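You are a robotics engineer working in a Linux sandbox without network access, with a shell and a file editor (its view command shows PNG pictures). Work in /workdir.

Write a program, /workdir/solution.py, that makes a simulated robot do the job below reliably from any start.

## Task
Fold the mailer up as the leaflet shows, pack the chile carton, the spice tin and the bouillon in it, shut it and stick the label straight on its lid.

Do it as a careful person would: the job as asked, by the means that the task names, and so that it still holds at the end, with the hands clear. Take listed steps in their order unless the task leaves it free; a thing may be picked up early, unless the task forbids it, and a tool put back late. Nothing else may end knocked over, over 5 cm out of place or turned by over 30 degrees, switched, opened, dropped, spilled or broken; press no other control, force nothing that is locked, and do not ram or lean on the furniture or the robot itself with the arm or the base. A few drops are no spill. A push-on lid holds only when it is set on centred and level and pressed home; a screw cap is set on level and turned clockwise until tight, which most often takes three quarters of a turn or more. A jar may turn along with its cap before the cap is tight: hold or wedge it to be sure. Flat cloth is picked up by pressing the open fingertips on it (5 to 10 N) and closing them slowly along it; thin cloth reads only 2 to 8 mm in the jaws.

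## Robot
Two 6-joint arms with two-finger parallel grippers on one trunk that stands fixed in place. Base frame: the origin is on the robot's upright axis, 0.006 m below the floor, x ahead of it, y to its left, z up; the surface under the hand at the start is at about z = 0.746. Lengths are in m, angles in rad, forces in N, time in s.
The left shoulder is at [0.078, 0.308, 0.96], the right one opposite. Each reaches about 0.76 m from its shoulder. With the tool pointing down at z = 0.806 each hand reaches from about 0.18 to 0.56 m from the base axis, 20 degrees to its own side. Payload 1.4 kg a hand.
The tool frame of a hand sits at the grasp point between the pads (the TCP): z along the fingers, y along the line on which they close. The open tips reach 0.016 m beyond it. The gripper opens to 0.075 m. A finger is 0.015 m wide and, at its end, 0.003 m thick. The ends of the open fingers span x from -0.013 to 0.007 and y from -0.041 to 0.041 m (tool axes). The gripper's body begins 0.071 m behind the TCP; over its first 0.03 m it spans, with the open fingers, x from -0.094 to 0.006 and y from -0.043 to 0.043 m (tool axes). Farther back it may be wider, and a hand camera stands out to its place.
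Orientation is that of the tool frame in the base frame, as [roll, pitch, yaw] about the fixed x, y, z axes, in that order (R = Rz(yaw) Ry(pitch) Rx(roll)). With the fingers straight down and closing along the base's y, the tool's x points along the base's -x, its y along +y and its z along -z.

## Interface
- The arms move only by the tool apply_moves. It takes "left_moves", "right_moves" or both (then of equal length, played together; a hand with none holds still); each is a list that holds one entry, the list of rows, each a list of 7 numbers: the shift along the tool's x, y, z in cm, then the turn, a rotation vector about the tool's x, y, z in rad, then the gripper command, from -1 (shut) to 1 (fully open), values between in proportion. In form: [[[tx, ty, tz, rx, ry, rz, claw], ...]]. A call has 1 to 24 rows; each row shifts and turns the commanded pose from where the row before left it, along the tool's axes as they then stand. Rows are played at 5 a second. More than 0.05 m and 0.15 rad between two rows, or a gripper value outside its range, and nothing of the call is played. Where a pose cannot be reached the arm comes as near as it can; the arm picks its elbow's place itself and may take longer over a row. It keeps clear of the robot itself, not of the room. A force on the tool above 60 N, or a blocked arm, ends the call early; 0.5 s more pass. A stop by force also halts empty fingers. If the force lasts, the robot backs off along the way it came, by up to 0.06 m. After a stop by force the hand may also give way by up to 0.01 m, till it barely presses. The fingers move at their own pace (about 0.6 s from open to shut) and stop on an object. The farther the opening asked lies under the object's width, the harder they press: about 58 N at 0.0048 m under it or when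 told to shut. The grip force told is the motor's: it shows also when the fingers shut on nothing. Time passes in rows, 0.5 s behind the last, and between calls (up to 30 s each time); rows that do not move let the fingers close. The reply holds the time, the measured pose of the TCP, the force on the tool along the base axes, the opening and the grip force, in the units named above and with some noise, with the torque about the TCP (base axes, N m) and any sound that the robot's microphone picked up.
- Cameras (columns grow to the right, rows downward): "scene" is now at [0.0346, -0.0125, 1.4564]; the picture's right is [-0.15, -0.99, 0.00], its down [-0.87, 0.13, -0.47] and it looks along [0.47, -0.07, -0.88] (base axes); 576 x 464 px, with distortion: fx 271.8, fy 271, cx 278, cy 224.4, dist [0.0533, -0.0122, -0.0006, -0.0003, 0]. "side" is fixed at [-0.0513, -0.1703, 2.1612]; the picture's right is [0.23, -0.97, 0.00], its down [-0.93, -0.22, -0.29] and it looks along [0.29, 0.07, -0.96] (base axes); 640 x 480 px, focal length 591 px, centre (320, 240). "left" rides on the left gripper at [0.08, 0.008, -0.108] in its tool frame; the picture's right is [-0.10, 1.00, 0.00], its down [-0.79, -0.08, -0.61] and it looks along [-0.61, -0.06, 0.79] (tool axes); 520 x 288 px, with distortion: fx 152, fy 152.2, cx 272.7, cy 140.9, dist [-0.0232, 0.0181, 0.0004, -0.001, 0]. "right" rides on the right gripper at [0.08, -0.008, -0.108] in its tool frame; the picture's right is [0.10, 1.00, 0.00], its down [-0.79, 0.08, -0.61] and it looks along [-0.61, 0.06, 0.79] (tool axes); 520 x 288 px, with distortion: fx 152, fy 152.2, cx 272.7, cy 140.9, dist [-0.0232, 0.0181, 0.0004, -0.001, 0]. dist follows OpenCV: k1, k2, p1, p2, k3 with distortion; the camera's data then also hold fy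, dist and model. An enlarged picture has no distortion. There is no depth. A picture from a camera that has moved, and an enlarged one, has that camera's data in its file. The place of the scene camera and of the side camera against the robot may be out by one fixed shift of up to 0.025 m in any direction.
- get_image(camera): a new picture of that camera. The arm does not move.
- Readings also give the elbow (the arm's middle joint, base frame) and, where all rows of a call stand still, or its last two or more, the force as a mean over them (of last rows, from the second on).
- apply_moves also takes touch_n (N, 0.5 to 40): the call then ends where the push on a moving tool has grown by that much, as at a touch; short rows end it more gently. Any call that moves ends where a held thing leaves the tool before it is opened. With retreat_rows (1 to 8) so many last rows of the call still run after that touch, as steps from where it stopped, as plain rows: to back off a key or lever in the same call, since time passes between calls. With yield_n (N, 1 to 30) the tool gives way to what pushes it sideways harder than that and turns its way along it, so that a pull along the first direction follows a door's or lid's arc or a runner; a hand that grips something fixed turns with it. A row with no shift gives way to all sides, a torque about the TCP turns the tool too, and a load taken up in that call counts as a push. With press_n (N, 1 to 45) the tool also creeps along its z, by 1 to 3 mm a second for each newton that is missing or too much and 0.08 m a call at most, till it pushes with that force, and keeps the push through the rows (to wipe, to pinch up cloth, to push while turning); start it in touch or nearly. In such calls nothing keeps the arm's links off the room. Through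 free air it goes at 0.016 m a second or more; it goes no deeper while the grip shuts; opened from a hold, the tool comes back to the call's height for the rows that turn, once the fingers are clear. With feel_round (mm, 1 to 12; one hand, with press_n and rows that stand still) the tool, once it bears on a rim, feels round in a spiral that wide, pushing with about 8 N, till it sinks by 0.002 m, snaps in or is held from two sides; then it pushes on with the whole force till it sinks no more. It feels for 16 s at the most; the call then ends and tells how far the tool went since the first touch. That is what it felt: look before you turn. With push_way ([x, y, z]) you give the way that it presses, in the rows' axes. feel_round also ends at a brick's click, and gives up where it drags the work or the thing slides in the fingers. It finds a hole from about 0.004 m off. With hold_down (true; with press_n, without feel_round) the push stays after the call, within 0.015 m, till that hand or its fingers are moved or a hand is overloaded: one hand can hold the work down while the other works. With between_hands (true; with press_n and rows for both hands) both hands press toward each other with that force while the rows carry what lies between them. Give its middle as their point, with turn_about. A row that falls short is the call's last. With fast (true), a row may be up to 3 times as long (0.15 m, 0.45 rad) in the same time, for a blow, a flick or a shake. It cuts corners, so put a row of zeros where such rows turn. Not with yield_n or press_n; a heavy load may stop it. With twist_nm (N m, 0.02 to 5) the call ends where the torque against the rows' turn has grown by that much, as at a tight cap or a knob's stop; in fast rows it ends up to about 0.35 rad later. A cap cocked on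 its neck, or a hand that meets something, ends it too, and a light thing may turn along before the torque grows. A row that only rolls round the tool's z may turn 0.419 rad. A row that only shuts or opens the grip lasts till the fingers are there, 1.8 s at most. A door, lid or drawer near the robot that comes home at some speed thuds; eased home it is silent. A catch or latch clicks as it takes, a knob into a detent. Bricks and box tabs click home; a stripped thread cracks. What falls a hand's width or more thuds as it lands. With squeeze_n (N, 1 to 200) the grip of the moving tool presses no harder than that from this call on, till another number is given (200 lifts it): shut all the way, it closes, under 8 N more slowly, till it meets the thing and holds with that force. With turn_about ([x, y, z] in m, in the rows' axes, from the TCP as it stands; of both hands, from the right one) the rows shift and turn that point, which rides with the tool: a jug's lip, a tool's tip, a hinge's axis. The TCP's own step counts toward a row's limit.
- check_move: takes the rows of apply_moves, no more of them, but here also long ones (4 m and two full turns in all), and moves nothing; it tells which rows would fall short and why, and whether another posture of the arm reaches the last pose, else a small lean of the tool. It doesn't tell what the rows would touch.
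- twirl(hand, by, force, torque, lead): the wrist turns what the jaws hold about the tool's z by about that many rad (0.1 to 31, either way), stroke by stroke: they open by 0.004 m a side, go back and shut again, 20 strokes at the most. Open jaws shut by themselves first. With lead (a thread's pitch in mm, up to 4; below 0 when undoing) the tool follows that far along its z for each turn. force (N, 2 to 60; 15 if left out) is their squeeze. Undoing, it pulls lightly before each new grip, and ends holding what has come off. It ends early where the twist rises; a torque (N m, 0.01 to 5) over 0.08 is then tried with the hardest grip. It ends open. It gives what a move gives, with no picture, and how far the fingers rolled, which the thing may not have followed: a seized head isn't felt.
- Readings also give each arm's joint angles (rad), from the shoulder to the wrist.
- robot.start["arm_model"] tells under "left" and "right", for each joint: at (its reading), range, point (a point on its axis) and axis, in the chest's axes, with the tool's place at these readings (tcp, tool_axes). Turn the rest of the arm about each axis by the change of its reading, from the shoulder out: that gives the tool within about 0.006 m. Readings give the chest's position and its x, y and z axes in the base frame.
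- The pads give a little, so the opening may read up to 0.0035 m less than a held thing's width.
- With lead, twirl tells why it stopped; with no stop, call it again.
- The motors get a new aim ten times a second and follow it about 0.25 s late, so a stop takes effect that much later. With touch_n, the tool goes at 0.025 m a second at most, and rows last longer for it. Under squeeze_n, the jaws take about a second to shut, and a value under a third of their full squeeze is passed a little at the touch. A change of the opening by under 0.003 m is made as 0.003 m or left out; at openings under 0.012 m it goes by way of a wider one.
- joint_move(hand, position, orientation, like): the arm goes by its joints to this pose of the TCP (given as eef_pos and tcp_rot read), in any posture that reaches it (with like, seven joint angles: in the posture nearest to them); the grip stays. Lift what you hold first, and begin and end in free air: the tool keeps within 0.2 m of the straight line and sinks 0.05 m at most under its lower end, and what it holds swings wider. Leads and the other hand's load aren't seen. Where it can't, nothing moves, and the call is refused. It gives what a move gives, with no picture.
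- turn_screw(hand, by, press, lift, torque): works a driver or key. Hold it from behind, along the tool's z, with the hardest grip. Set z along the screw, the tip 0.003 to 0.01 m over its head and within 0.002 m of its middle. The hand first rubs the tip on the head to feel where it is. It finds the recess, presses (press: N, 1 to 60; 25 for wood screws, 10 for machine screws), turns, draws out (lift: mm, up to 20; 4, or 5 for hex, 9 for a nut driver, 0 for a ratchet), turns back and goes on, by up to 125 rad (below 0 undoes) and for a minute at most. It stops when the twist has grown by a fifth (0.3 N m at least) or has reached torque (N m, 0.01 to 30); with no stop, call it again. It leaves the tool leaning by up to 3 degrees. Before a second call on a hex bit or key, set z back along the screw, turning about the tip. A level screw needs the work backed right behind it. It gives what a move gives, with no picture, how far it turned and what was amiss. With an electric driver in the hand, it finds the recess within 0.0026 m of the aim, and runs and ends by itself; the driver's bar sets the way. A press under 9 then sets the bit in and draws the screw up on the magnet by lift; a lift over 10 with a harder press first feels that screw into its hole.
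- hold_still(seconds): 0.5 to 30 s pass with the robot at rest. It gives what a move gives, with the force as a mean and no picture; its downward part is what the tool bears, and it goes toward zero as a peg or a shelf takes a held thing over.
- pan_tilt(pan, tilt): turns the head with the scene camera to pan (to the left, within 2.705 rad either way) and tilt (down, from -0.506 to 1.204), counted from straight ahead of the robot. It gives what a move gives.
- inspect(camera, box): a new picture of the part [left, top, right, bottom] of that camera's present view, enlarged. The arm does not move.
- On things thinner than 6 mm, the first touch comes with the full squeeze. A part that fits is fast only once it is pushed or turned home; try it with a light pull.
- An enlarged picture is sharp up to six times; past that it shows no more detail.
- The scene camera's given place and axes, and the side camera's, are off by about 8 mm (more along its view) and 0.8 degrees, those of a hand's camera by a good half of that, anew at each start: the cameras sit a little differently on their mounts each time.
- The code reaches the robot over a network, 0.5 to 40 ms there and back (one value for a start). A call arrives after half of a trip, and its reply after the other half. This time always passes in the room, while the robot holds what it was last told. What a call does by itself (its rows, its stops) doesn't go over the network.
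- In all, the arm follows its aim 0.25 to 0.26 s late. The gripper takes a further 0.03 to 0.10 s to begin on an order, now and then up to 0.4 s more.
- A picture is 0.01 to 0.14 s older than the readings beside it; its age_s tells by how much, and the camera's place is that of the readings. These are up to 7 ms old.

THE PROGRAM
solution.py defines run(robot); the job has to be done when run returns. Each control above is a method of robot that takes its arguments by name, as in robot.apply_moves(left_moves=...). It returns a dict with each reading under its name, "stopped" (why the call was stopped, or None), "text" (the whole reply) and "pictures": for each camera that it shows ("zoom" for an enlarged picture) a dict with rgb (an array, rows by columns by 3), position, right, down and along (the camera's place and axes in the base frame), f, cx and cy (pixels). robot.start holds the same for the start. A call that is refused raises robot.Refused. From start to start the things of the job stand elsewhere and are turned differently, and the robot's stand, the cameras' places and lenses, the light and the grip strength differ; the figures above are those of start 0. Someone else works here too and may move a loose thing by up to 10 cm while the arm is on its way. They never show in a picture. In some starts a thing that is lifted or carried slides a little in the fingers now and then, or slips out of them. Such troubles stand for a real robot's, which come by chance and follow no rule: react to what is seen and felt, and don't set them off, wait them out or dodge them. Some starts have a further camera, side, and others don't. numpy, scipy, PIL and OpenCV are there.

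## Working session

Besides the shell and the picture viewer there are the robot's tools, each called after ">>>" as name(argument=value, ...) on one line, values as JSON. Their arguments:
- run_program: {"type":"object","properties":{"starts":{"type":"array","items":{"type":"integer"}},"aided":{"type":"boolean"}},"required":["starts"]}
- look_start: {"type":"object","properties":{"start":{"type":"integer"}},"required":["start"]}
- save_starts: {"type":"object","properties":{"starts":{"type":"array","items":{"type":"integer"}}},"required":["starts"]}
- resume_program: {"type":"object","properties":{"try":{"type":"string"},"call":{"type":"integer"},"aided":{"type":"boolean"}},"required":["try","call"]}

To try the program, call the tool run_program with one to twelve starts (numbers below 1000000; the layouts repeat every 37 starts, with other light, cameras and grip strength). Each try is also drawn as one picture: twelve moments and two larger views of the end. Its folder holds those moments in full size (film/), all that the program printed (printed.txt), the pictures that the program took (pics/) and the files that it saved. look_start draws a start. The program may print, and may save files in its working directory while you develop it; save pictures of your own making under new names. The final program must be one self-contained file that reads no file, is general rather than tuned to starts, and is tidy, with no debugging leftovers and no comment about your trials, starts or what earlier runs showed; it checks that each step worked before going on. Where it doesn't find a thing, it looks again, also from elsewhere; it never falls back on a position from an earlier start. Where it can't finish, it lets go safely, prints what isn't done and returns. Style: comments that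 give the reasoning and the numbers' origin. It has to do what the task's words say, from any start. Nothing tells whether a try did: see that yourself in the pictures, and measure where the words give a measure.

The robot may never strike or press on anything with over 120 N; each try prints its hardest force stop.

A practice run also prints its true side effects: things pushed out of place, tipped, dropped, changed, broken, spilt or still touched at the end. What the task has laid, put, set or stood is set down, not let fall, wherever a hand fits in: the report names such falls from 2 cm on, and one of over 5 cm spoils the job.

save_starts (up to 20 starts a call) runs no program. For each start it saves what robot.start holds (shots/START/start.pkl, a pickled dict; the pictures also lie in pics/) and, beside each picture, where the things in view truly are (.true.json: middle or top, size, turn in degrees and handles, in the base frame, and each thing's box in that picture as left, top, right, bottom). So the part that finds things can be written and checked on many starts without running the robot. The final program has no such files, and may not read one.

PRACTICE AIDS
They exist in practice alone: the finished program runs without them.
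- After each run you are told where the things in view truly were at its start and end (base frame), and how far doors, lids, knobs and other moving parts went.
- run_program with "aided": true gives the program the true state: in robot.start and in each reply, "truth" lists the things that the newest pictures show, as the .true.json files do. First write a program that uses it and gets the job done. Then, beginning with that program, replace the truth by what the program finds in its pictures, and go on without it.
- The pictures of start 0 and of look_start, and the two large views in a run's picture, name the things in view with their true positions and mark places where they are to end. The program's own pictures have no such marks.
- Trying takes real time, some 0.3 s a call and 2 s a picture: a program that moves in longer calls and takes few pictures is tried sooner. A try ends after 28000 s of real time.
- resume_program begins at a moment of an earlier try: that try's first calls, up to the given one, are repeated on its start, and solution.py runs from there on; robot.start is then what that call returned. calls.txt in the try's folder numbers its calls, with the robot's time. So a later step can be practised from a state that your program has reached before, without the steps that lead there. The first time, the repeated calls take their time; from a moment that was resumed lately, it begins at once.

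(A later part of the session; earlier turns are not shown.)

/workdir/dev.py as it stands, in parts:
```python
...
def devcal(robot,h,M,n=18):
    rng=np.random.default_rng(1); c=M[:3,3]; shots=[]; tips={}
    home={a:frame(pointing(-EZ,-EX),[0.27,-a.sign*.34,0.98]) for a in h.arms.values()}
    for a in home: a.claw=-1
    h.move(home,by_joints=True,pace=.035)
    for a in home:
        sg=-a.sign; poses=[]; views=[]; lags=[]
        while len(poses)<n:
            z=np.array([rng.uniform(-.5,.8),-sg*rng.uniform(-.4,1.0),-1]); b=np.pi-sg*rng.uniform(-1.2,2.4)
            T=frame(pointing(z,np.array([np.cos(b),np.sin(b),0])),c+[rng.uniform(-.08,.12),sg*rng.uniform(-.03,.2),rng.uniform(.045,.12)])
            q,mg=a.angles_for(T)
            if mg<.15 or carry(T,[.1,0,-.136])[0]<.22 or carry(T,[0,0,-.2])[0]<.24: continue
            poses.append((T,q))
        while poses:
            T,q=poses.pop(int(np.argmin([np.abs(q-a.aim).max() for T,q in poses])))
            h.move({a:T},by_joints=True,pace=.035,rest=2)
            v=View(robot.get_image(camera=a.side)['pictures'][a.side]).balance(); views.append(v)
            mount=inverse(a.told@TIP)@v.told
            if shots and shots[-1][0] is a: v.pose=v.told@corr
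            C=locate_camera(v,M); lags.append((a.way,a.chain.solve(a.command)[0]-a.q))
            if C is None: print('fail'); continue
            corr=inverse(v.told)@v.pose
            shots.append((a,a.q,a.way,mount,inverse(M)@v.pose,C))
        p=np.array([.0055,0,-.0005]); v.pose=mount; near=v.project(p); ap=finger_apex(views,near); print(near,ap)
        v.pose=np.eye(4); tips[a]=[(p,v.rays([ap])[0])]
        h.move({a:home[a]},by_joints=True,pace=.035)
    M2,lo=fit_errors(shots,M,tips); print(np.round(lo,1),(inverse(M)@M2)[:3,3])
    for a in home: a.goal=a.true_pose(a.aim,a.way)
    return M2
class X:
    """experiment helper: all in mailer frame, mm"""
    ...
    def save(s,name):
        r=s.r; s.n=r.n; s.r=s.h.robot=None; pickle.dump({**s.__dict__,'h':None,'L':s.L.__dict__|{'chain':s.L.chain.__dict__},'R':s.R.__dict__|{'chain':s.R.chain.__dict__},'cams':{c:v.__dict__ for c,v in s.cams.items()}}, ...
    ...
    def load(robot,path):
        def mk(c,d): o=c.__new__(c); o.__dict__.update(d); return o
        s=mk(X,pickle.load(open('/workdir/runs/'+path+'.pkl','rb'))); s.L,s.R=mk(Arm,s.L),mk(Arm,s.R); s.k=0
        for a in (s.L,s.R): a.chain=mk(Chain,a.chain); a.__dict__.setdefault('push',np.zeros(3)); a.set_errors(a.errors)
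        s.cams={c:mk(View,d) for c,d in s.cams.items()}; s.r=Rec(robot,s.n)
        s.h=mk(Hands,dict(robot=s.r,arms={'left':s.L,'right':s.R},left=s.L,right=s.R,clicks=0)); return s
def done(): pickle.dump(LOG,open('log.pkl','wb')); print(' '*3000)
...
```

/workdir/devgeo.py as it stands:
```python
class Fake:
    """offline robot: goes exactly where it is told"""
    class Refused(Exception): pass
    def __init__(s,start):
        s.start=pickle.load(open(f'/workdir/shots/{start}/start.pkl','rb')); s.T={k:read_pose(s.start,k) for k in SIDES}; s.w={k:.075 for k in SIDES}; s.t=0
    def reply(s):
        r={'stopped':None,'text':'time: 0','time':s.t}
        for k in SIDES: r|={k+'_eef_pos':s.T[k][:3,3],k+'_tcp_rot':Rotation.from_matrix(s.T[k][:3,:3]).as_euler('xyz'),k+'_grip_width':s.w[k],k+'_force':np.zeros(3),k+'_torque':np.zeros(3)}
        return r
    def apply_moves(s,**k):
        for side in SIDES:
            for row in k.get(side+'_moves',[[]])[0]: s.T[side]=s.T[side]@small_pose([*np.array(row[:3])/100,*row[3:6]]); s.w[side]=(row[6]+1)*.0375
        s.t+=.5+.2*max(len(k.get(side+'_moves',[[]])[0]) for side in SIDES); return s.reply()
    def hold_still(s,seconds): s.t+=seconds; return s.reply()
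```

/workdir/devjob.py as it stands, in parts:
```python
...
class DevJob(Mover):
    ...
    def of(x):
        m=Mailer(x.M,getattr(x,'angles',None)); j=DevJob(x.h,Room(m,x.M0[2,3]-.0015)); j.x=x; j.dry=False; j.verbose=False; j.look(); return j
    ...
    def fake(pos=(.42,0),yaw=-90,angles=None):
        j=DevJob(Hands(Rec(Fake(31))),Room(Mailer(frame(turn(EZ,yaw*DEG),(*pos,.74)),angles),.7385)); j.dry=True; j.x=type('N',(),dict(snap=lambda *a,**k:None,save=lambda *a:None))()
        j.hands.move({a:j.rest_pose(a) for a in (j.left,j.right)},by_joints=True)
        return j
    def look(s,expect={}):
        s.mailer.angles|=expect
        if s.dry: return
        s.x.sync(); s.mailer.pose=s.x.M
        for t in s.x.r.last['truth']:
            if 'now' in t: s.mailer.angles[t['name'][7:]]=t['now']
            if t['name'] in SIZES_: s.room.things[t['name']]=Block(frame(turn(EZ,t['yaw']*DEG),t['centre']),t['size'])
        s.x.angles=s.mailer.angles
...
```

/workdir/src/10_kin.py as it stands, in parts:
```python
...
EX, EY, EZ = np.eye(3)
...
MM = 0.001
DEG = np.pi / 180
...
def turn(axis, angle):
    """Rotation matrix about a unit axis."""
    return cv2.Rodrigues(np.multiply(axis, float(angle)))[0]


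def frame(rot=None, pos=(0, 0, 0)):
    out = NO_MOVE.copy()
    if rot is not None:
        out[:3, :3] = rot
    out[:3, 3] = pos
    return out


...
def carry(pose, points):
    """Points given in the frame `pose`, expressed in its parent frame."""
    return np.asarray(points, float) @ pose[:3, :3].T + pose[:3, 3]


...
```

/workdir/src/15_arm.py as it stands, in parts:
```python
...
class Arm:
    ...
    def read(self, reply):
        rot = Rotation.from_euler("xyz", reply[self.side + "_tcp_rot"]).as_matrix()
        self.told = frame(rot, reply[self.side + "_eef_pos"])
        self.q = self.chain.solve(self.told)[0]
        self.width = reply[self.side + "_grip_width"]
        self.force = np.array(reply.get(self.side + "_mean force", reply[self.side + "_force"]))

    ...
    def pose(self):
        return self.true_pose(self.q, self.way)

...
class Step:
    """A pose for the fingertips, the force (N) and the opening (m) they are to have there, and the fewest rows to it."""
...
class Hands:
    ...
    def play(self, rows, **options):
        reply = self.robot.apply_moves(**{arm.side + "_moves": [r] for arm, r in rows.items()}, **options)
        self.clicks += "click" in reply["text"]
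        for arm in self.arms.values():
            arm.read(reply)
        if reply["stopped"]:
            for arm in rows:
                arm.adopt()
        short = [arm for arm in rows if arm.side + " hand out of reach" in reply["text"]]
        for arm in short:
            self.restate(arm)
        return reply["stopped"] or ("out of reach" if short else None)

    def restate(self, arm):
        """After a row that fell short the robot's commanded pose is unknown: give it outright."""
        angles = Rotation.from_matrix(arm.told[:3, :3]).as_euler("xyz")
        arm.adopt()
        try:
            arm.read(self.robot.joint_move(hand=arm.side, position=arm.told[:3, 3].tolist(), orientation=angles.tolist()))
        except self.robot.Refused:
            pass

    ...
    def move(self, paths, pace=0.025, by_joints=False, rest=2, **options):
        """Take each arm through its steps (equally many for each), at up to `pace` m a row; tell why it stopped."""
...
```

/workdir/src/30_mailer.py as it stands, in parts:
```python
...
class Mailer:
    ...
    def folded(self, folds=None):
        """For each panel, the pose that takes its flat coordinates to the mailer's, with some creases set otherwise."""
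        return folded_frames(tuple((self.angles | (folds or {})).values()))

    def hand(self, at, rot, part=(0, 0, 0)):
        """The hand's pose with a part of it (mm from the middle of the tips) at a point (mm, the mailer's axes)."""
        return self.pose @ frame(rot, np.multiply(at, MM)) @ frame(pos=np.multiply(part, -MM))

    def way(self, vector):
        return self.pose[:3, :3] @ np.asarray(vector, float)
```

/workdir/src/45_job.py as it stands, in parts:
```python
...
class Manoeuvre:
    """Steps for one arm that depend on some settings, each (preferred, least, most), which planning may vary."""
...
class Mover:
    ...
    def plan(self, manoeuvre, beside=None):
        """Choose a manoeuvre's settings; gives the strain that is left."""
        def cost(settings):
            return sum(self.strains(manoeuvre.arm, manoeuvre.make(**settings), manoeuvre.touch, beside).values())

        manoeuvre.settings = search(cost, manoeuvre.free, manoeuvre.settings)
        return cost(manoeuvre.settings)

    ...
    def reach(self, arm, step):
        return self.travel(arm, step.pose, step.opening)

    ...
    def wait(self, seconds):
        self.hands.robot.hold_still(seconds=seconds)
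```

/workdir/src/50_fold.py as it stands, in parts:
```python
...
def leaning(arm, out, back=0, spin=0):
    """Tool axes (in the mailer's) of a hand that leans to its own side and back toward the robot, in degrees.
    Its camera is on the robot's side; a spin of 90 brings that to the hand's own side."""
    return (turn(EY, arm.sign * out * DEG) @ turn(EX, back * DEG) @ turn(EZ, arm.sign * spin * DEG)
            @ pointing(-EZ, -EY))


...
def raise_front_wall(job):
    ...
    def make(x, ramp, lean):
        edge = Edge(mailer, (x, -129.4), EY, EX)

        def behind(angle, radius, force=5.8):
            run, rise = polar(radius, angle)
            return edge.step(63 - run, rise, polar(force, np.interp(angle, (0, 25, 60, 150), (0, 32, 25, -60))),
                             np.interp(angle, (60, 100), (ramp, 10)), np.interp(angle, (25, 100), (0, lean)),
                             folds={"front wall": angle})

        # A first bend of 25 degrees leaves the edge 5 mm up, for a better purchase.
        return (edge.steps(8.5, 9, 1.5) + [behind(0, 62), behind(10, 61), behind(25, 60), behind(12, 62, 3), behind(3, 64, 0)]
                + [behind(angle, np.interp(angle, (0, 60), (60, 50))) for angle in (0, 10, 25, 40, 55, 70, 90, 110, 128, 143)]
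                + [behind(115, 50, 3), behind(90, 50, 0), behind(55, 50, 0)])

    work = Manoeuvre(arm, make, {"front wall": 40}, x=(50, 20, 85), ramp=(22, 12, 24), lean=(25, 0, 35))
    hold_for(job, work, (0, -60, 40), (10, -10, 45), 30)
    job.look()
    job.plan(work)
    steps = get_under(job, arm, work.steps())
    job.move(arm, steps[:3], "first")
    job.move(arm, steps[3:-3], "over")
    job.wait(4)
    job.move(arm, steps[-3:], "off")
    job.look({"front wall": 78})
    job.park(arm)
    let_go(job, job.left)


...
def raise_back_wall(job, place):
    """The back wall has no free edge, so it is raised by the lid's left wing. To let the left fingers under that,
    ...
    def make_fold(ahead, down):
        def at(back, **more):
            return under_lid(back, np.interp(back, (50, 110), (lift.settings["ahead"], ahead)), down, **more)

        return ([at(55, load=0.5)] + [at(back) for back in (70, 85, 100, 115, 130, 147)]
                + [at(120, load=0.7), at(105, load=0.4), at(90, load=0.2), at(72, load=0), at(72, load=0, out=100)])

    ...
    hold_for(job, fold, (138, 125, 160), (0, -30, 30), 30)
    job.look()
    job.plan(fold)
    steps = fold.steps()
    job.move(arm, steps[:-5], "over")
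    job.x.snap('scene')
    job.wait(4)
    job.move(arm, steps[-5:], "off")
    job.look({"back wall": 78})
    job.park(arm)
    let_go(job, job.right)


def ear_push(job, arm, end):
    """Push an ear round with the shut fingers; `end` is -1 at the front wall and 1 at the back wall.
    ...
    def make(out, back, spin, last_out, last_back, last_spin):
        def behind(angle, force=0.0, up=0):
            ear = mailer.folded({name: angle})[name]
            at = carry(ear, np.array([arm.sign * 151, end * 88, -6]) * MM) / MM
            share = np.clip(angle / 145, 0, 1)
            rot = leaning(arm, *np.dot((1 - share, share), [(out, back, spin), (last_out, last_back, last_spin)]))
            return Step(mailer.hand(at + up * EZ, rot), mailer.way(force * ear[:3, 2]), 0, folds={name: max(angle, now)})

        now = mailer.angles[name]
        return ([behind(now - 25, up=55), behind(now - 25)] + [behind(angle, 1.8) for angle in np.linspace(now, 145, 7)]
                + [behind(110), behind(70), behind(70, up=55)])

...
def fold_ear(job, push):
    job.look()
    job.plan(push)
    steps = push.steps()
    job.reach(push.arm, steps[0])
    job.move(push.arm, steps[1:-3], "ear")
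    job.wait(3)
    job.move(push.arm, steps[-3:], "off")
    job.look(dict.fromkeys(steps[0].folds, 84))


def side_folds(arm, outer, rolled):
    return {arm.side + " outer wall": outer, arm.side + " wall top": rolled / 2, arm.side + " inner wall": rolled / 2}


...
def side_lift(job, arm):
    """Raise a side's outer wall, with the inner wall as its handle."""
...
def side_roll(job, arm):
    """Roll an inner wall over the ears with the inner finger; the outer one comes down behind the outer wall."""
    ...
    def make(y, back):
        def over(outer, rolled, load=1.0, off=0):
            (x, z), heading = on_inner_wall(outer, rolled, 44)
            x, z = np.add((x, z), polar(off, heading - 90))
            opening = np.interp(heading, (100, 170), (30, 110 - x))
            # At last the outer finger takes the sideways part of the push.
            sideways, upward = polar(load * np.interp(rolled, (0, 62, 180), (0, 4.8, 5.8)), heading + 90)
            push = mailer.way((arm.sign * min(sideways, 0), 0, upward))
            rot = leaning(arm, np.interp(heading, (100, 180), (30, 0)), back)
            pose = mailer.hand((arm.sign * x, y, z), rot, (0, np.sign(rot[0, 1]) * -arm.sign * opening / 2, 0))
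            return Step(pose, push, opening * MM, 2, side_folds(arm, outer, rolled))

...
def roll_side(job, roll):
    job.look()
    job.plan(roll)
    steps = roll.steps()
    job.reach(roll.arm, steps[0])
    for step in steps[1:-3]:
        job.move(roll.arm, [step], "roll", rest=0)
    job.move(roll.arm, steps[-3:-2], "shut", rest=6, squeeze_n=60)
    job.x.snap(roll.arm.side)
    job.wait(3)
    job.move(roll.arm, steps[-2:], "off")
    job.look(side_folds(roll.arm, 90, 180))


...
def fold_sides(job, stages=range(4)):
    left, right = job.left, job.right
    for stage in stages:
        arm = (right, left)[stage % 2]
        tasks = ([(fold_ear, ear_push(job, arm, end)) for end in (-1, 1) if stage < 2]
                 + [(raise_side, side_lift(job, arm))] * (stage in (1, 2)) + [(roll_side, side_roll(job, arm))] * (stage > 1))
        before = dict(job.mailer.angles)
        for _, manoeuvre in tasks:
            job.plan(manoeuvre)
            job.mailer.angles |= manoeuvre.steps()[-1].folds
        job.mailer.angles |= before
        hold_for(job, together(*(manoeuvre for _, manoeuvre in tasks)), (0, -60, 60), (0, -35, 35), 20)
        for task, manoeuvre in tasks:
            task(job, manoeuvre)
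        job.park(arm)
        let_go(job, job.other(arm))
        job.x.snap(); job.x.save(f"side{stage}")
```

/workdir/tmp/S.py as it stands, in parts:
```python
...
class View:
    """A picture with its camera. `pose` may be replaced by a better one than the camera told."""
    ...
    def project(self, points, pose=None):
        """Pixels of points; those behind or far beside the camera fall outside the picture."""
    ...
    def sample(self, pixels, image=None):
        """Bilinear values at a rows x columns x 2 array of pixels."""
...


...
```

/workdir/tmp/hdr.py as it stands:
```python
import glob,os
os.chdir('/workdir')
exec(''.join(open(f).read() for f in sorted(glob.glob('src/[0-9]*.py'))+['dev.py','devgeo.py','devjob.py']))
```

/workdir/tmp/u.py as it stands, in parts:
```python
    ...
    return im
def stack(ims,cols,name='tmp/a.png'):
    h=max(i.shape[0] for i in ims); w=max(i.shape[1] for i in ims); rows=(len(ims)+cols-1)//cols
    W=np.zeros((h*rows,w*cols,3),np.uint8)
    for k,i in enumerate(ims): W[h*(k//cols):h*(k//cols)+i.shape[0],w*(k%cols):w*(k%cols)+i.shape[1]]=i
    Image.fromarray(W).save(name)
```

```bash
cd /workdir && python3 - <<'E'
import re
p='src/50_fold.py'; s=open(p).read()
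s=s.replace("(0, 10, 25, 40, 55, 70, 90, 110, 128, 143)]\n                + [behind(115, 50, 3), behind(90, 50, 0), behind(55, 50, 0)])","(0, 10, 25, 40, 55, 70, 90, 110, 128, 145, 160)]\n                + [behind(128, 50, 3), behind(97, 50, 0), behind(62, 50, 0)])")
s=s.replace('job.look({"front wall": 78})','job.look({"front wall": 90})').replace('job.look({"back wall": 78})','job.look({"back wall": 90})')
s=s.replace("(70, 85, 100, 115, 130, 147)]\n                + [at(120, load=0.7), at(105, load=0.4), at(90, load=0.2), at(72, load=0), at(72, load=0, out=100)])","(70, 85, 100, 115, 130, 147, 163)]\n                + [at(135, load=0.7), at(115, load=0.4), at(97, load=0.2), at(78, load=0), at(78, load=0, out=100)])")
s=s.replace("np.clip(angle / 145, 0, 1)","np.clip(angle / 155, 0, 1)").replace("behind(angle, 1.8) for angle in np.linspace(now, 145, 7)]\n                + [behind(110), behind(70), behind(70, up=55)])","behind(angle, 1.4) for angle in np.linspace(now, 157, 7)]\n                + [behind(118), behind(76), behind(76, up=55)])").replace("steps[0].folds, 84","steps[0].folds, 90")
s=s.replace('''def side_folds(arm''','''def wall_nudge(job, arm, end):
    """Folding the ears has drawn the front and back wall outward, which lifts the ears too high for the side walls to
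    close over them. A folded crease stays where it is put within some degrees, so a nudge sets them upright again."""
    mailer = job.mailer
    wall, panel, y = ("front wall", "front wall", -120) if end < 0 else ("back wall", "tuck flap", 298)

    def make(x, out, back, spin):
        def behind(angle, load=0, up=0):
            folds = {wall: max(angle, now)} | ({"lid": 14 * load, "tuck flap": 4 * load} if end > 0 else {})
            at = carry(mailer.folded(folds | {wall: angle})[panel], np.array([arm.sign * x, y, -6]) * MM) / MM
            return Step(mailer.hand(at + up * EZ, leaning(arm, out, back, spin)), mailer.way(-end * EY * load * 130 / at[2]), 0, 2, folds)

        now = mailer.angles[wall]
        clear = min(now, 85) - (15 if end < 0 else 5)
        return [behind(clear, up=35), behind(clear), behind(92, 1), behind(clear), behind(clear, up=35)]

    return Manoeuvre(arm, make, {panel: 35}, x=(55, 25, 72), out=(25, 0, 70), back=(10, -15, 40), spin=(0, -90, 130))


def nudge_wall(job, nudge):
    job.look()
    job.plan(nudge)
    steps = nudge.steps()
    job.reach(nudge.arm, steps[0])
    job.move(nudge.arm, steps[1:3], "nudge")
    job.move(nudge.arm, steps[3:], "off")
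    job.look({name: 90 for name in steps[0].folds if "wall" in name})


def side_folds(arm''')
s=s.replace("opening = np.interp(heading, (100, 170), (30, 110 - x))","opening = min(np.interp(heading, (100, 150), (30, 72)), np.interp(heading, (180, 240), (122, 107)) - x * (heading > 140))")
s=s.replace("np.interp(heading, (100, 180), (30, 0))","np.interp(heading, (100, 180, 250), (30, 15, 0))")
s=s.replace("+ [(roll_side, side_roll(job, arm))] * (stage > 1))","\n                 + [(nudge_wall, wall_nudge(job, arm, end)) for end in (-1, 1) if stage == 2] + [(roll_side, side_roll(job, arm))] * (stage > 1))")
s=s.replace("squeeze_n=60","squeeze_n=45")
open(p,'w').write(s)
E
cat exp/f5.py; cat > tmp/t.py <<'E'
exec(open('/workdir/tmp/hdr.py').read())
j=DevJob.fake((.431,-.006),-78)
raise_front_wall(j)
raise_back_wall(j,frame(turn(EZ,-86*DEG),(.37,0.02,.74)))
j.mailer.pose=frame(turn(EZ,-90*DEG),(.377,0,.74))
fold_sides(j)
E
python3 tmp/t.py | cut -c1-150 | head -50
```

```text
def run(robot):
    x=X.load(robot,'031_start31/front'); j=DevJob.of(x); L=x.L; m=j.mailer
    x.snap(at=(-150,100,0),w=150)
    es=[(Edge(m,(-139,175),(0.864,0.504,0),(0.504,-0.864,0)),5,25),(Edge(m,(-234.7,0),EX,-EY),5,20),(Edge(m,(-123,152),(.764,.645,0),(.645,-.764,0)),5,25),(Edge(m,(-234.7,-8),EX,-EY),4,30),(Edge(m,(-146,198),EX,-EY),5,25),(Edge(m,(-234.7,8),EX,-EY),6,20)]
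    hold_for(j,Manoeuvre(L,lambda:es[0][0].steps(5,25,.8)+es[1][0].steps(5,25,.8),PANELS),(0,-40,50),(0,-25,25))
    for e,N,H in es:
        print('--',e.at,N,H)
        st=get_under(j,L,e.steps(N,H,.7)+[e.step(2,0,(3,0),25),e.step(15,2,(1.5,0),45)])
        j.move(L,st,'in')
        j.move(L,[e.step(-12,2,ramp=30),e.step(-12,30),e.step(12,30),e.step(12,0,(0,-4),0,rows=4),e.step(12,30)],'flat',rest=0); j.look()
    done()
  plan r raise_front_wall x=50 ramp=22 lean=25 | (0s)
  plan l hold_for x=-15 y=10 out=36 back=3 spin=0 | (1s)
  plan r raise_front_wall x=68 ramp=22 lean=25 | (1s)
  plan r raise_back_wall x=30 lean=15 | (0s)
  plan l raise_back_wall ahead=10 | table:4 (0s)
  plan l raise_back_wall ahead=10 | table:4 (0s)
  plan r hold_for x=0 y=0 out=30 back=15 spin=0 | (0s)
  plan l raise_back_wall ahead=-6 down=0.61 | reach:5 B:4 (2s)
  plan r hold_for x=138 y=-9 out=41 back=15 spin=0 | (1s)
  plan l raise_back_wall ahead=-6 down=0.61 | reach:5 B:4 (2s)
  plan r ear_push out=31 back=12 spin=-66 last_out=49 last_back=5 last_spin=-16 | (3s)
  plan r ear_push out=35 back=-12 spin=0 last_out=34 last_back=31 last_spin=-55 | Rfe:1 (2s)
  plan l hold_for x=0 y=-2 out=24 back=26 spin=44 | (2s)
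  plan r ear_push out=31 back=12 spin=-66 last_out=49 last_back=5 last_spin=-16 | (1s)
  plan r ear_push out=32 back=-12 spin=0 last_out=36 last_back=30 last_spin=-55 | (1s)
  plan l ear_push out=31 back=12 spin=-66 last_out=49 last_back=5 last_spin=-16 | (3s)
  plan l ear_push out=35 back=-12 spin=0 last_out=34 last_back=31 last_spin=-55 | Lfe:1 (2s)
  plan l side_lift y=-4 lean=23 | (1s)
  plan r hold_for x=21 y=9 out=24 back=27 spin=44 | (3s)
  plan l ear_push out=31 back=12 spin=-66 last_out=49 last_back=5 last_spin=-16 | (1s)
  plan l ear_push out=32 back=-12 spin=0 last_out=36 last_back=30 last_spin=-55 | (1s)
  plan l side_lift y=-4 lean=23 | (0s)
  plan r side_lift y=-4 lean=23 | (1s)
  plan r wall_nudge x=55 out=25 back=10 spin=44 | (0s)
  plan r wall_nudge x=55 out=39 back=10 spin=0 | (0s)
  plan r side_roll y=-9 back=21 | (0s)
  plan l hold_for x=-45 y=-7 out=38 back=15 spin=108 | Li:9 F:5 Lfe:9 tuck:2 (15s)
  travel l 8 
  plan r side_lift y=-4 lean=23 | (0s)
  plan r wall_nudge x=55 out=25 back=10 spin=44 | (0s)
  plan r wall_nudge x=55 out=39 back=10 spin=0 | (0s)
  plan r side_roll y=-9 back=21 | (0s)
  travel l 6 
  plan l side_roll y=-9 back=21 | (0s)
  plan r hold_for x=12 y=9 out=27 back=27 spin=44 | (2s)
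  plan l side_roll y=-9 back=21 | (0s)
```

```bash
cd /workdir && python3 - <<'E'
p='src/50_fold.py'; s=open(p).read()
a=s.index("        tasks = ("); b=s.index("        before = dict")
s=s[:a]+'''        tasks = ([(fold_ear, ear_push(job, arm, end)) for end in (-1, 1) if stage < 2]
                 + [(nudge_wall, wall_nudge(job, arm, end)) for end in (-1, 1) if stage == 1]
                 + [(raise_side, side_lift(job, arm))] * (stage in (1, 2)) + [(roll_side, side_roll(job, arm))] * (stage > 1))
'''+s[b:]
open(p,'w').write(s)
E
grep -n "raise_back_wall" exp/*.py | tail -2; python3 tmp/t.py | cut -c1-150 | tail -21 | grep -v '| ('
cat > exp/f7.py <<'E'
def run(robot):
    x=X.load(robot,'012_start31/cal'); j=DevJob.of(x)
    raise_front_wall(j); x.save('front')
    if j.mailer.angles['front wall']>70:
        raise_back_wall(j,frame(turn(EZ,-86*DEG),(.36,0.0,x.M0[2,3]))); x.save('back')
        fold_sides(j,[0])
        if j.mailer.angles['right front ear']>70: fold_sides(j,[1,2,3])
    done()
E
./mk exp/f7.py
```

```text
exp/f1.py:6:    raise_back_wall(j,frame(turn(EZ,-86*DEG),(.38,0.02,x.M[2,3]))); x.snap(); x.save('back')
  plan l ear_push out=35 back=-12 spin=0 last_out=34 last_back=31 last_spin=-55 | Lfe:1 (2s)
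  plan r hold_for x=47 y=4 out=35 back=24 spin=88 | arm:5 F:6 Rfe:2 (15s)
  plan l hold_for x=3 y=-12 out=23 back=18 spin=0 | pushing plate:4 (4s)
```

```bash
cd /workdir && sed -i 's/x=(55, 25, 72), out=(25, 0, 70)/x=(72, 40, 74), out=(40, 0, 70)/' src/50_fold.py && sed -i 's/(.36,0.0,x.M0/(.385,0.02,x.M0/' exp/f7.py && python3 tmp/t.py | cut -c1-150 | tail -23 | grep -v '| ('; ./mk exp/f7.py
```

```text
  plan r ear_push out=35 back=-12 spin=0 last_out=34 last_back=31 last_spin=-55 | Rfe:1 (2s)
  plan l ear_push out=35 back=-12 spin=0 last_out=34 last_back=31 last_spin=-55 | Lfe:1 (2s)
  plan r hold_for x=27 y=-4 out=30 back=28 spin=60 | F:7 (14s)
  plan l hold_for x=3 y=-12 out=23 back=18 spin=0 | pushing plate:4 (5s)
```

>>> resume_program(try="012_start31", call=76, aided=true)

```text
start 31: the program ran to its end; ended at 603 s after 149 calls; force stops 0; side effects: none; picture: runs/039_start31/film.png
truly, at the start (base frame, m): mailer middle [0.431, -0.006, 0.738], turned -78.0 degrees; chile carton middle [0.421, 0.431, 0.745], turned -58.0 degrees; mailer inside top [0.435, -0.005, 0.739], turned -78.0 degrees; spice tin middle [0.374, 0.313, 0.745], turned -20.0 degrees; bouillon middle [0.228, -0.37, 0.744], turned -90.0 degrees; label middle [0.389, -0.405, 0.811], turned -94.0 degrees; mailer right front ear middle [0.362, -0.152, 0.738], turned to -0.0 degrees (shut 90.0, open 0.0); mailer right outer wall middle [0.458, -0.138, 0.738], turned to 0.0 degrees (shut 90.0, open 0.0); mailer right wall top middle [0.465, -0.172, 0.738], turned to 0.0 degrees (shut 90.0, open 0.0); mailer right inner wall middle [0.472, -0.206, 0.738], turned to 0.0 degrees (shut 90.0, open 0.0); mailer front wall middle [0.335, -0.025, 0.738],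 turned to 0.0 degrees (shut 90.0, open 0.0); mailer left front ear middle [0.31, 0.102, 0.738], turned to -0.0 degrees (shut 90.0, open 0.0); mailer left wall top middle [0.397, 0.161, 0.738], turned to 0.0 degrees (shut 90.0, open 0.0); mailer left inner wall middle [0.39, 0.194, 0.738], turned to 0.0 degrees (shut 90.0, open 0.0); mailer left outer wall middle [0.404, 0.126, 0.738], turned to 0.0 degrees (shut 90.0, open 0.0); mailer right back ear middle [0.552, -0.114, 0.738], turned to 0.0 degrees (shut 90.0, open 0.0)
truly, at the end (base frame, m): mailer middle [0.363, -0.007, 0.738], turned -111.0 degrees; chile carton middle [0.421, 0.431, 0.745], turned -58.0 degrees; mailer inside top [0.367, -0.008, 0.739], turned -111.0 degrees; spice tin middle [0.374, 0.313, 0.745], turned -20.0 degrees; bouillon middle [0.228, -0.37, 0.744], turned -90.0 degrees; label middle [0.389, -0.405, 0.811], turned -94.0 degrees; label feeder middle [0.422, -0.408, 0.774], turned -94.0 degrees; mailer left front ear middle [0.329, 0.139, 0.769], turned to -36.3 degrees (shut 90.0, open 0.0); mailer right lid wing middle [0.409, -0.147, 0.865], turned to 1.3 degrees (shut 90.0, open 0.0); mailer right inner wall middle [0.291, -0.198, 0.738], turned to 0.0 degrees (shut 90.0, open 0.0); mailer left inner wall middle [0.436, 0.184, 0.738], turned to 0.0 degrees (shut 90.0, open 0.0); mailer left wall top middle [0.423, 0.152, 0.738], turned to 0.0 degrees (shut 90.0, open 0.0); mailer right wall top middle [0.303, -0.166, 0.738], turned to -0.3 degrees (shut 90.0, open 0.0); mailer right back ear middle [0.384, -0.154, 0.768], turned to 2.8 degrees (shut 90.0, open 0.0); mailer left outer wall middle [0.411, 0.119, 0.738], turned to 0.0 degrees (shut 90.0, open 0.0); mailer left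 lid wing middle [0.475, 0.069, 0.868], turned to 38.9 degrees (shut 90.0, open 0.0)
truly, parts that move: mailer right front ear turns from 90 (shut) to 0 (open) degrees: -0 at the start, -70 to 163.6 on the way, 89.1 at the end; mailer right outer wall turns from 90 (shut) to 0 (open) degrees: 0 at the start, 0 to 2.5 on the way, 0.1 at the end; mailer right wall top turns from 90 (shut) to 0 (open) degrees: 0 at the start, -0.3 to 1.4 on the way, -0.3 at the end; mailer right inner wall turns from 90 (shut) to 0 (open) degrees: 0 at the start, 0 to 1.1 on the way, 0 at the end; mailer front wall turns from 90 (shut) to 0 (open) degrees: 0 at the start, 0 to 158.6 on the way, 91.3 at the end; mailer left front ear turns from 90 (shut) to 0 (open) degrees: -0 at the start, -70 to -0 on the way, -36.3 at the end; mailer left wall top turns from 90 (shut) to 0 (open) degrees: 0 at the start, 0 to 0 on the way, 0 at the end; mailer left inner wall turns from 90 (shut) to 0 (open) degrees: 0 at the start, 0 to 0 on the way, 0 at the end
```

```bash
cd /workdir && W=130 ./last 3 | head -90
```

```text
runs/039_start31
79 hold l[ 0 10 3] e[ -6 -8 -15] F[ 3 0 28] M[431, -6, 738]/-78/0 
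81 land r[ 78 -113 2] e[-2 3 2] F[ 1 -10 4] 
82 lift r[ 76 -110 13] e[ 0 0 -4] F[ 0 -8 -3] F5.2
83 under r[ 78 -113 2] e[-1 2 1] F[ 1 -9 5] F1.3
84 first r[ 78 -105 32] e[-1 -2 -4] F[ 0 -6 -5] F21
86 over r[78 -3 21] e[ 1 -3 11] F[ 2 -9 16] F149 Lfe-32 Rfe-32
88 off r[ 78 -74 51] e[ 0 -2 -2] F[-1 2 -1] F84 Lfe-36 Rfe-36
CHECKPOINT front 91
93 at r[ 30 -70 40] e[ 0 -2 -3] F[0 0 1] 
95 tipped r[ 6 -118 72] e[ 3 1 -2] F[-1 3 -1] M[387, 1, 774]/-88/11 F81 Ro2.5 Rt1.4
98 in l[-102 181 7] e[ 4 -3 4] F[0 1 0] 
100 down r[ -6 -120 85] e[0 4 1] F[ 0 0 -1] M[383, 1, 747]/-90/6 F91 B1.3 Lw2.6 Ro1.0
103 hold r[0 0 3] e[ 9 -3 -12] F[ 2 -1 21] M[385, 0, 738]/-90/0 B8.1 lid3.5 Lw11
104 up l[-70 106 133] e[-2 -4 -1] F[ 0 4 -1] M[385, 0, 738]/-91/0 B75 lid8.9
105 down l[-75 180 80] e[ 0 -2 0] F[ 0 -2 2] B45 lid3.0 Lw14
 plan l raise_back_wall ahead=15 down=0.61 | reach:5 B:3 (2s)
110 hold r[138 -9 3] e[ 7 -9 -8] F[ 4 -3 34] M[378, 0, 742]/-89/3 B40 Ro2.5
 plan l raise_back_wall ahead=15 down=0.66 | reach:4 B:3 (2s)
111 over l[-70 2 24] e[ 6 -7 15] F[-3 0 13] M[378, 0, 738]/-89/0 lid13 Lbe-22 Lw7.8 Rbe-22 Ro-0.0
114 off l[-168 77 124] e[ 0 -1 -4] F[ 1 0 -2] Lbe-12 Rbe-12
CHECKPOINT back 117
120 hold l[-44 -2 3] e[ -4 -10 -6] F[ 1 0 22] F88 B85 lid5.1
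123 ear r[ 55 -42 22] e[ 2 -7 -5] F[1 1 2] F85 Rfe164
125 off r[118 -19 78] e[1 1 0] F[ 0 0 -2] Rfe94
 !! 128 apply_moves the right forearm leant on something, up to 17 N stopped in row 4 (right hand): the arm was blocked; the comma
128 ear r[138 98 36] e[-1 -1 -1] F[0 0 0] 
131 off r[118 21 81] e[2 0 3] F[ 0 0 -2] M[352, 1, 738]/-102/0 B91 lid-0.5 Rbe2.9 Rw1.6
CHECKPOINT side0 135
 plan l ear_push out=45 back=18 spin=71 last_out=40 last_back=-3 last_spin=-84 | Lfe:7 (7s)
 plan r hold_for x=32 y=16 out=29 back=21 spin=110 | F:6 (15s)
138 hold r[32 16 3] e[10 -6 -3] F[ 0 0 20] B84
 plan l ear_push out=45 back=18 spin=71 last_out=24 last_back=9 last_spin=-5 | Lfe:7 (6s)
141 ear l[-55 -43 24] e[36 53 61] F[ 0 2 -1] F91 B80
143 off l[-118 -20 81] e[25 49 63] F[ 1 1 -1] 
147 ear l[-55 45 26] e[-18 78 73] F[-10 1 -2] M[363, -6, 738]/-110/0 B73 Lw77
149 off l[-118 23 85] e[21 50 73] F[ 0 1 -1] M[363, -7, 738]/-111/0 B95 Lw43
151 nudge l[-69 -71 54] e[23 72 69] F[ 0 -2 1] B84 lid1.3
152 off l[-69 -90 83] e[21 50 53] F[ 0 0 -1] 
154 nudge l[-72 21 226] e[-4 -3 79] F[0 3 0] 
155 off l[-72 116 261] e[-11 -16 102] F[ 0 -2 -1] 
157 land l[-218 0 2] e[48 66 64] F[-1 3 -1] 
158 lift l[-167 66 88] e[43 35 96] F[ 0 0 -2] 
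159 under l[-218 0 3] e[40 67 66] F[0 3 0] 
160 in l[-202 0 35] e[26 62 69] F[ 2 -1 0] 
161 up l[-65 0 115] e[21 37 80] F[-1 -3 -1] 
163 off l[-157 0 153] e[ 7 25 70] F[ 1 1 -1] 
CHECKPOINT side1 167
 plan r side_lift y=8 lean=20 | plate:17 (5s)
 plan r side_roll y=-22 back=9 | plate:25 (4s)
170 hold l[0 0 3] e[-2 12 2] F[0 0 3] B82
 plan r side_lift y=10 lean=17 | plate:13 (4s)
172 land r[218 10 2] e[-2 -3 5] F[ 6 -2 1] 
173 lift r[213 7 28] e[-20 7 13] F[ 0 0 -1] Rt-0.3
174 under r[218 10 3] e[-13 4 8] F[ 1 -2 1] 
175 in r[202 10 35] e[ 2 -7 3] F[ 0 -1 1] 
176 up r[ 65 10 115] e[-9 -2 4] F[ 2 -1 0] 
178 off r[157 10 153] e[-2 1 8] F[ 0 0 -2] 
 plan r side_roll y=-10 back=12 | plate:47 table:13 (3s)
 !! 179 apply_moves right hand out of reach, approached as far as the arm can: row 5 (row 5: the arm would meet the robot's body; 
 travel r 53 out of reach
 !! 181 apply_moves right hand out of reach, approached as far as the arm can: row 1 (row 1: the arm would meet the robot's body; 
182 roll r[202 -2 37] e[0 0 0] F[1 2 2] 
183 roll r[183 -10 83] e[-10 6 9] F[ 1 1 -2] 
184 roll r[100 -10 94] e[-9 1 1] F[ 1 -2 0] 
185 roll r[ 92 -10 87] e[-3 0 -4] F[ 3 -1 0] 
186 roll r[ 89 -10 78] e[ 4 -3 -10] F[ 2 -1 0] 
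187 roll r[ 87 -10 67] e[ 11 -5 -13] F[ 1 -1 0] 
188 roll r[ 86 -10 57] e[ 15 -6 -13] F[ 2 -1 -1] 
189 roll r[ 86 -10 47] e[ 12 -5 -12] F[ 2 -2 0] 
190 roll r[ 86 -10 38] e[ 10 -5 -10] F[ 2 -1 1] 
191 roll r[ 88 -10 31] e[ 7 -2 -8] F[ 3 -2 1] 
192 roll r[ 92 -10 25] e[ 4 -1 -5] F[2 0 0] 
193 roll r[ 97 -10 20] e[ 1 -1 -3] F[-2 0 1] 
194 shut r[100 -10 16] e[-1 -1 0] F[-2 1 7] Rfe91
197 off r[100 -10 86] e[0 0 0] F[ 0 0 -1] Rfe89
CHECKPOINT side2 201
 plan l side_roll y=-23 back=13 | table:19 spice tin:4 Lw:12 (4s)
204 hold r[ 0 -10 3] e[11 -8 -9] F[ 4 -1 25] 
 plan l side_roll y=-23 back=13 | table:19 spice tin:4 Lw:12 (3s)
206 roll l[-230 -23 -10] e[27 82 57] F[ 0 3 -2] 
207 roll l[-186 -23 81] e[17 55 71] F[-1 2 -1] 
208 roll l[-101 -23 97] e[23 38 67] F[-1 4 0] 
209 roll l[-98 -23 88] e[26 38 59] F[-1 -1 0] 
210 roll l[-90 -23 80] e[24 37 55] F[ 0 -1 1] 
211 roll l[-88 -23 69] e[19 39 54] F[ 0 -1 1] 
212 roll l[-86 -23 58] e[15 38 49] F[ 0 -1 0] 
213 roll l[-86 -23 48] e[16 41 52] F[-1 -3 0] B81
214 roll l[-86 -23 39] e[18 51 61] F[ 0 -3 0] B79
215 roll l[-88 -23 31] e[21 56 64] F[-1 -2 -1] Lw41
```

```bash
cd /workdir && grep '!! 128' runs/039_start31/printed.txt | cut -c1-700; sed -n 126,132p runs/039_start31/calls.txt | cut -c1-120; grep -h 'stopped in' runs/0[0-3]*/printed.txt | sed 's/.*apply_moves//' | sed 's/[0-9.]\+/N/g' | sort | uniq -c | sort -rn | cut -c1-400 | head -5; ls runs/039_start31/film | head -20
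```

```text
  !! 128 apply_moves the right forearm leant on something, up to 17 N stopped in row 4 (right hand): the arm was blocked; the commanded pose is now the measured one
126 296.8 s apply_moves
127 298.6 s apply_moves
128 299.9 s apply_moves
129 303.4 s hold_still
130 308.8 s apply_moves
131 309.7 s apply_moves
132 312.5 s apply_moves
      1  the right forearm leant on something, up to N N stopped in row N (right hand): the arm was blocked; the commanded pose is now the measured one
      1  stopped in row N (left hand): the arm was blocked (hand on something outside); the commanded pose is now the measured one
00_107s.png
01_120s.png
02_146s.png
03_168s.png
04_202s.png
05_228s.png
06_277s.png
07_312s.png
08_399s.png
09_446s.png
10_539s.png
11_603s.png
```

View /workdir/runs/039_start31/film.png

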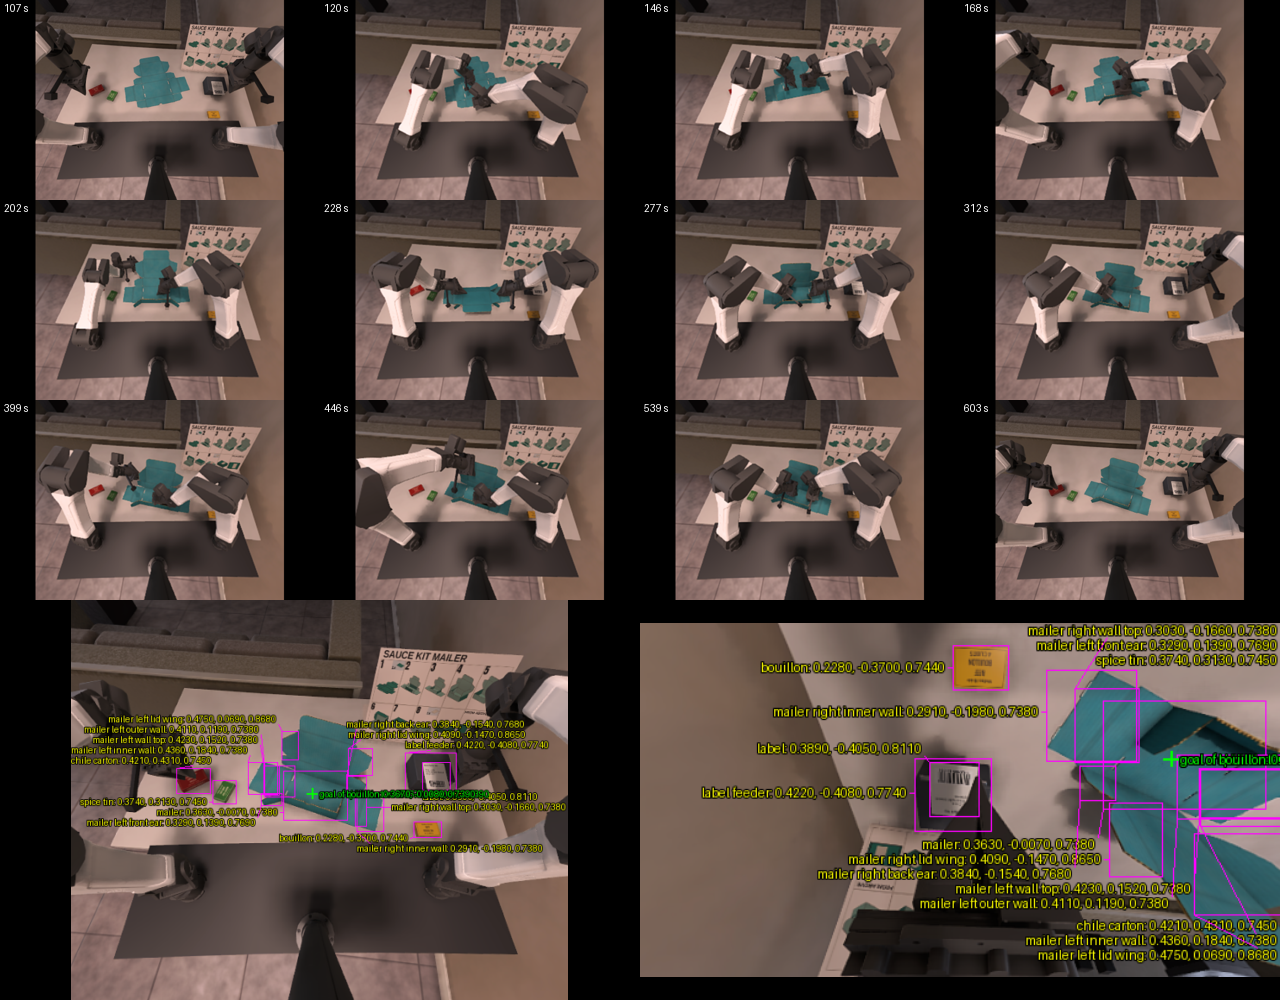

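```bash
cd /workdir && cat tmp/summ.py | head -20; cat tmp/u.py | head -40; cat > tmp/t.py <<'E'
exec(open('/workdir/tmp/hdr.py').read())
ims=[]
for n in range(37):
    s=pickle.load(open(f'shots/{n}/start.pkl','rb')); v=View(s['pictures']['scene'])
    ys,xs=np.meshgrid(np.arange(.8,-.9,-.0085),np.arange(1.15,.1,-.0085))
    im=v.sample(v.project(np.stack([xs,ys,0*xs+.74],-1))).astype(np.uint8); cv2.putText(im,str(n),(2,12),0,.45,(255,255,0),1); ims.append(im)
ims+=[0*ims[0]]*5
Image.fromarray(np.vstack([np.hstack(ims[i:i+7]) for i in range(0,42,7)])).save('tmp/a.png')
L=pickle.load(open('runs/039_start31/log.pkl','rb'))
for l in L:
    if l['n'] in(127,128): print(l['n'],l['side'],l['q'],l['aim'],'\n',l['links'][1][2:],l['links'][0][:3,3])
E
python3 tmp/t.py
```

```text
import json,glob,pickle,numpy as np
for s in range(37):
    th={}
    for f in glob.glob(f'shots/{s}/pics/*.true.json'):
        for t in json.load(open(f))['things']: th[t['name']]=t
    print(s,*[f"{k}({th[n]['centre'][0]*100:.0f},{th[n]['centre'][1]*100:.0f},{th[n]['yaw']:.0f})" for n,k in (('mailer','M'),('chile carton','c'),('spice tin','t'),('bouillon','b'),('label','l')) if n in th])
import pickle,numpy as np,cv2,json,glob
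from PIL import Image
from scipy.spatial.transform import Rotation as Rot
np.set_printoptions(precision=4,suppress=True,linewidth=160)
def proj(p,X):
    d=np.asarray(X)-p['position']; z=d@p['along']; x=(d@p['right'])/z; y=(d@p['down'])/z
    if 'dist' in p:
        k1,k2,p1,p2,k3=p['dist']; r2=x*x+y*y; k=1+k1*r2+k2*r2*r2
        x,y=x*k+2*p1*x*y+p2*(r2+2*x*x), y*k+p1*(r2+2*y*y)+2*p2*x*y
    return np.stack([p['cx']+p['f']*x,p['cy']+p.get('fy',p['f'])*y],-1)
def rect(p,o,u,v,ur,vr,sc,grid=10,lab=20):
    us=np.arange(ur[0],ur[1],1/sc); vs=np.arange(vr[1],vr[0],-1/sc)
    U,V=np.meshgrid(us,vs)
    X=o+U[...,None]*u/1000+V[...,None]*v/1000
    uv=proj(p,X).astype(np.float32)
    im=cv2.remap(p['rgb'],uv[...,0],uv[...,1],cv2.INTER_LINEAR)
    if grid:
        ov=im.copy()
        for a in range(int(np.ceil(ur[0]/grid))*grid,ur[1],grid):
            x=int((a-ur[0])*sc); cv2.line(ov,(x,0),(x,len(vs)),(255,0,0) if a==0 else (255,255,255),1)
        for a in range(int(np.ceil(vr[0]/grid))*grid,vr[1],grid):
            y=int((vr[1]-a)*sc); cv2.line(ov,(0,y),(len(us),y),(255,0,0) if a==0 else (255,255,255),1)
        im=cv2.addWeighted(im,0.75,ov,0.25,0)
        for a in range(int(np.ceil(ur[0]/lab))*lab,ur[1],lab): cv2.putText(im,str(a),(int((a-ur[0])*sc),12),0,0.4,(255,255,0),1)
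        for a in range(int(np.ceil(vr[0]/lab))*lab,vr[1],lab): cv2.putText(im,str(a),(0,int((vr[1]-a)*sc)),0,0.4,(255,255,0),1)
    return im
def stack(ims,cols,name='tmp/a.png'):
    h=max(i.shape[0] for i in ims); w=max(i.shape[1] for i in ims); rows=(len(ims)+cols-1)//cols
    W=np.zeros((h*rows,w*cols,3),np.uint8)
    for k,i in enumerate(ims): W[h*(k//cols):h*(k//cols)+i.shape[0],w*(k%cols):w*(k%cols)+i.shape[1]]=i
    Image.fromarray(W).save(name)
127 right [0.0474 1.3115 0.6703 1.4028 0.6723 0.0887] [0.0481 1.3233 0.6416 1.4246 0.6673 0.0853] 
 [[ 0.3349 -0.2869  1.0278]
 [ 0.5832 -0.2752  0.9849]
 [ 0.6037 -0.2742  0.9035]
 [ 0.5588 -0.2487  0.8917]] [ 0.4924 -0.1468  0.826 ]
128 right [0.047  1.3979 0.6538 1.37   0.6681 0.0844] [0.047  1.3979 0.6538 1.37   0.6681 0.0844] 
 [[ 0.3398 -0.2868  1.0055]
 [ 0.5845 -0.2753  0.9453]
 [ 0.6019 -0.2745  0.8633]
 [ 0.5567 -0.2489  0.8531]] [ 0.488  -0.1469  0.7901]
```

View /workdir/tmp/a.png

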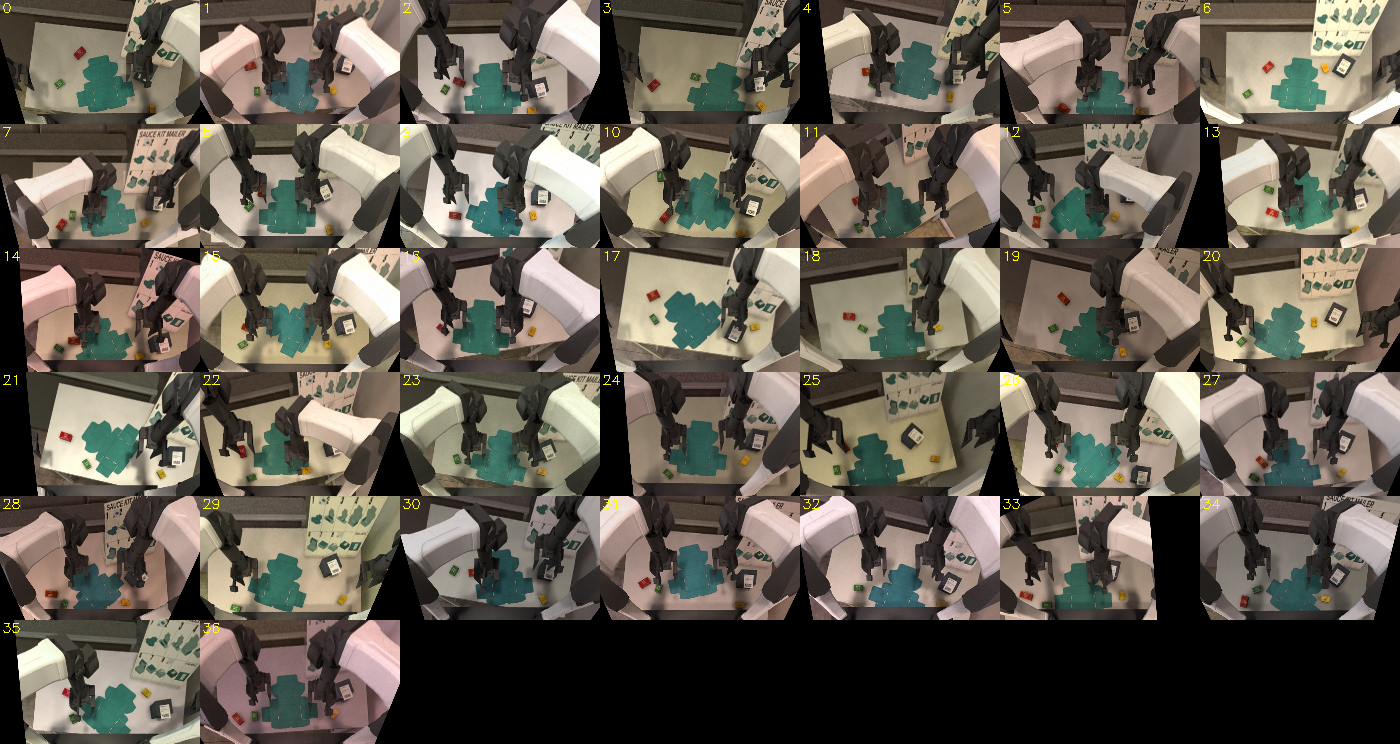

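```bash
cd /workdir && python3 - <<'E'
p='src/50_fold.py'; s=open(p).read()
s=s.replace("128, 145, 160)]\n                + [behind(128, 50, 3), behind(97, 50, 0), behind(62, 50, 0)])","128, 144)]\n                + [behind(115, 50, 3), behind(90, 50, 0), behind(57, 50, 0)])")
s=s.replace('job.look({"front wall": 90})','job.look({"front wall": 83})').replace('job.look({"back wall": 90})','job.look({"back wall": 83})')
s=s.replace("(70, 85, 100, 115, 130, 147, 163)]\n                + [at(135, load=0.7), at(115, load=0.4), at(97, load=0.2), at(78, load=0), at(78, load=0, out=100)])","(70, 85, 100, 115, 130, 148)]\n                + [at(120, load=0.7), at(105, load=0.4), at(90, load=0.2), at(73, load=0), at(73, load=0, out=100)])")
s=s.replace("job.wait(4)","job.wait(15)")
open(p,'w').write(s)
p='src/15_arm.py'; s=open(p).read()
a=s.index('        if reply["stopped"]:\n'); b=s.index('        return reply["stopped"] or')
s=s[:a]+'''        short = [arm for arm in rows if arm.side + " hand out of reach" in reply["text"]]
        for arm in self.arms.values() if reply["stopped"] else short:
            self.restate(arm)
'''+s[b:]
s=s.replace("After a row that fell short the robot's","After a stop or a row that fell short the robot's")
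open(p,'w').write(s)
E
cat > tmp/t.py <<'E'
exec(open('/workdir/tmp/hdr.py').read())
ims=[]
for n in (6,31,0,25):
    s=pickle.load(open(f'shots/{n}/start.pkl','rb')); print(n,list(s['pictures']))
s=pickle.load(open(f'shots/6/start.pkl','rb'))
Image.fromarray(np.hstack([cv2.resize(s['pictures'][c]['rgb'][:300,280:576],None,fx=2.4,fy=2.4,interpolation=cv2.INTER_CUBIC) for c in ('scene','side') if c in s['pictures']])).save('tmp/a.png')
E
python3 tmp/t.py
```

```text
6 ['scene', 'right', 'left', 'side']
31 ['scene', 'right', 'left', 'side']
0 ['scene', 'right', 'left', 'side']
25 ['scene', 'right', 'left', 'side']
```

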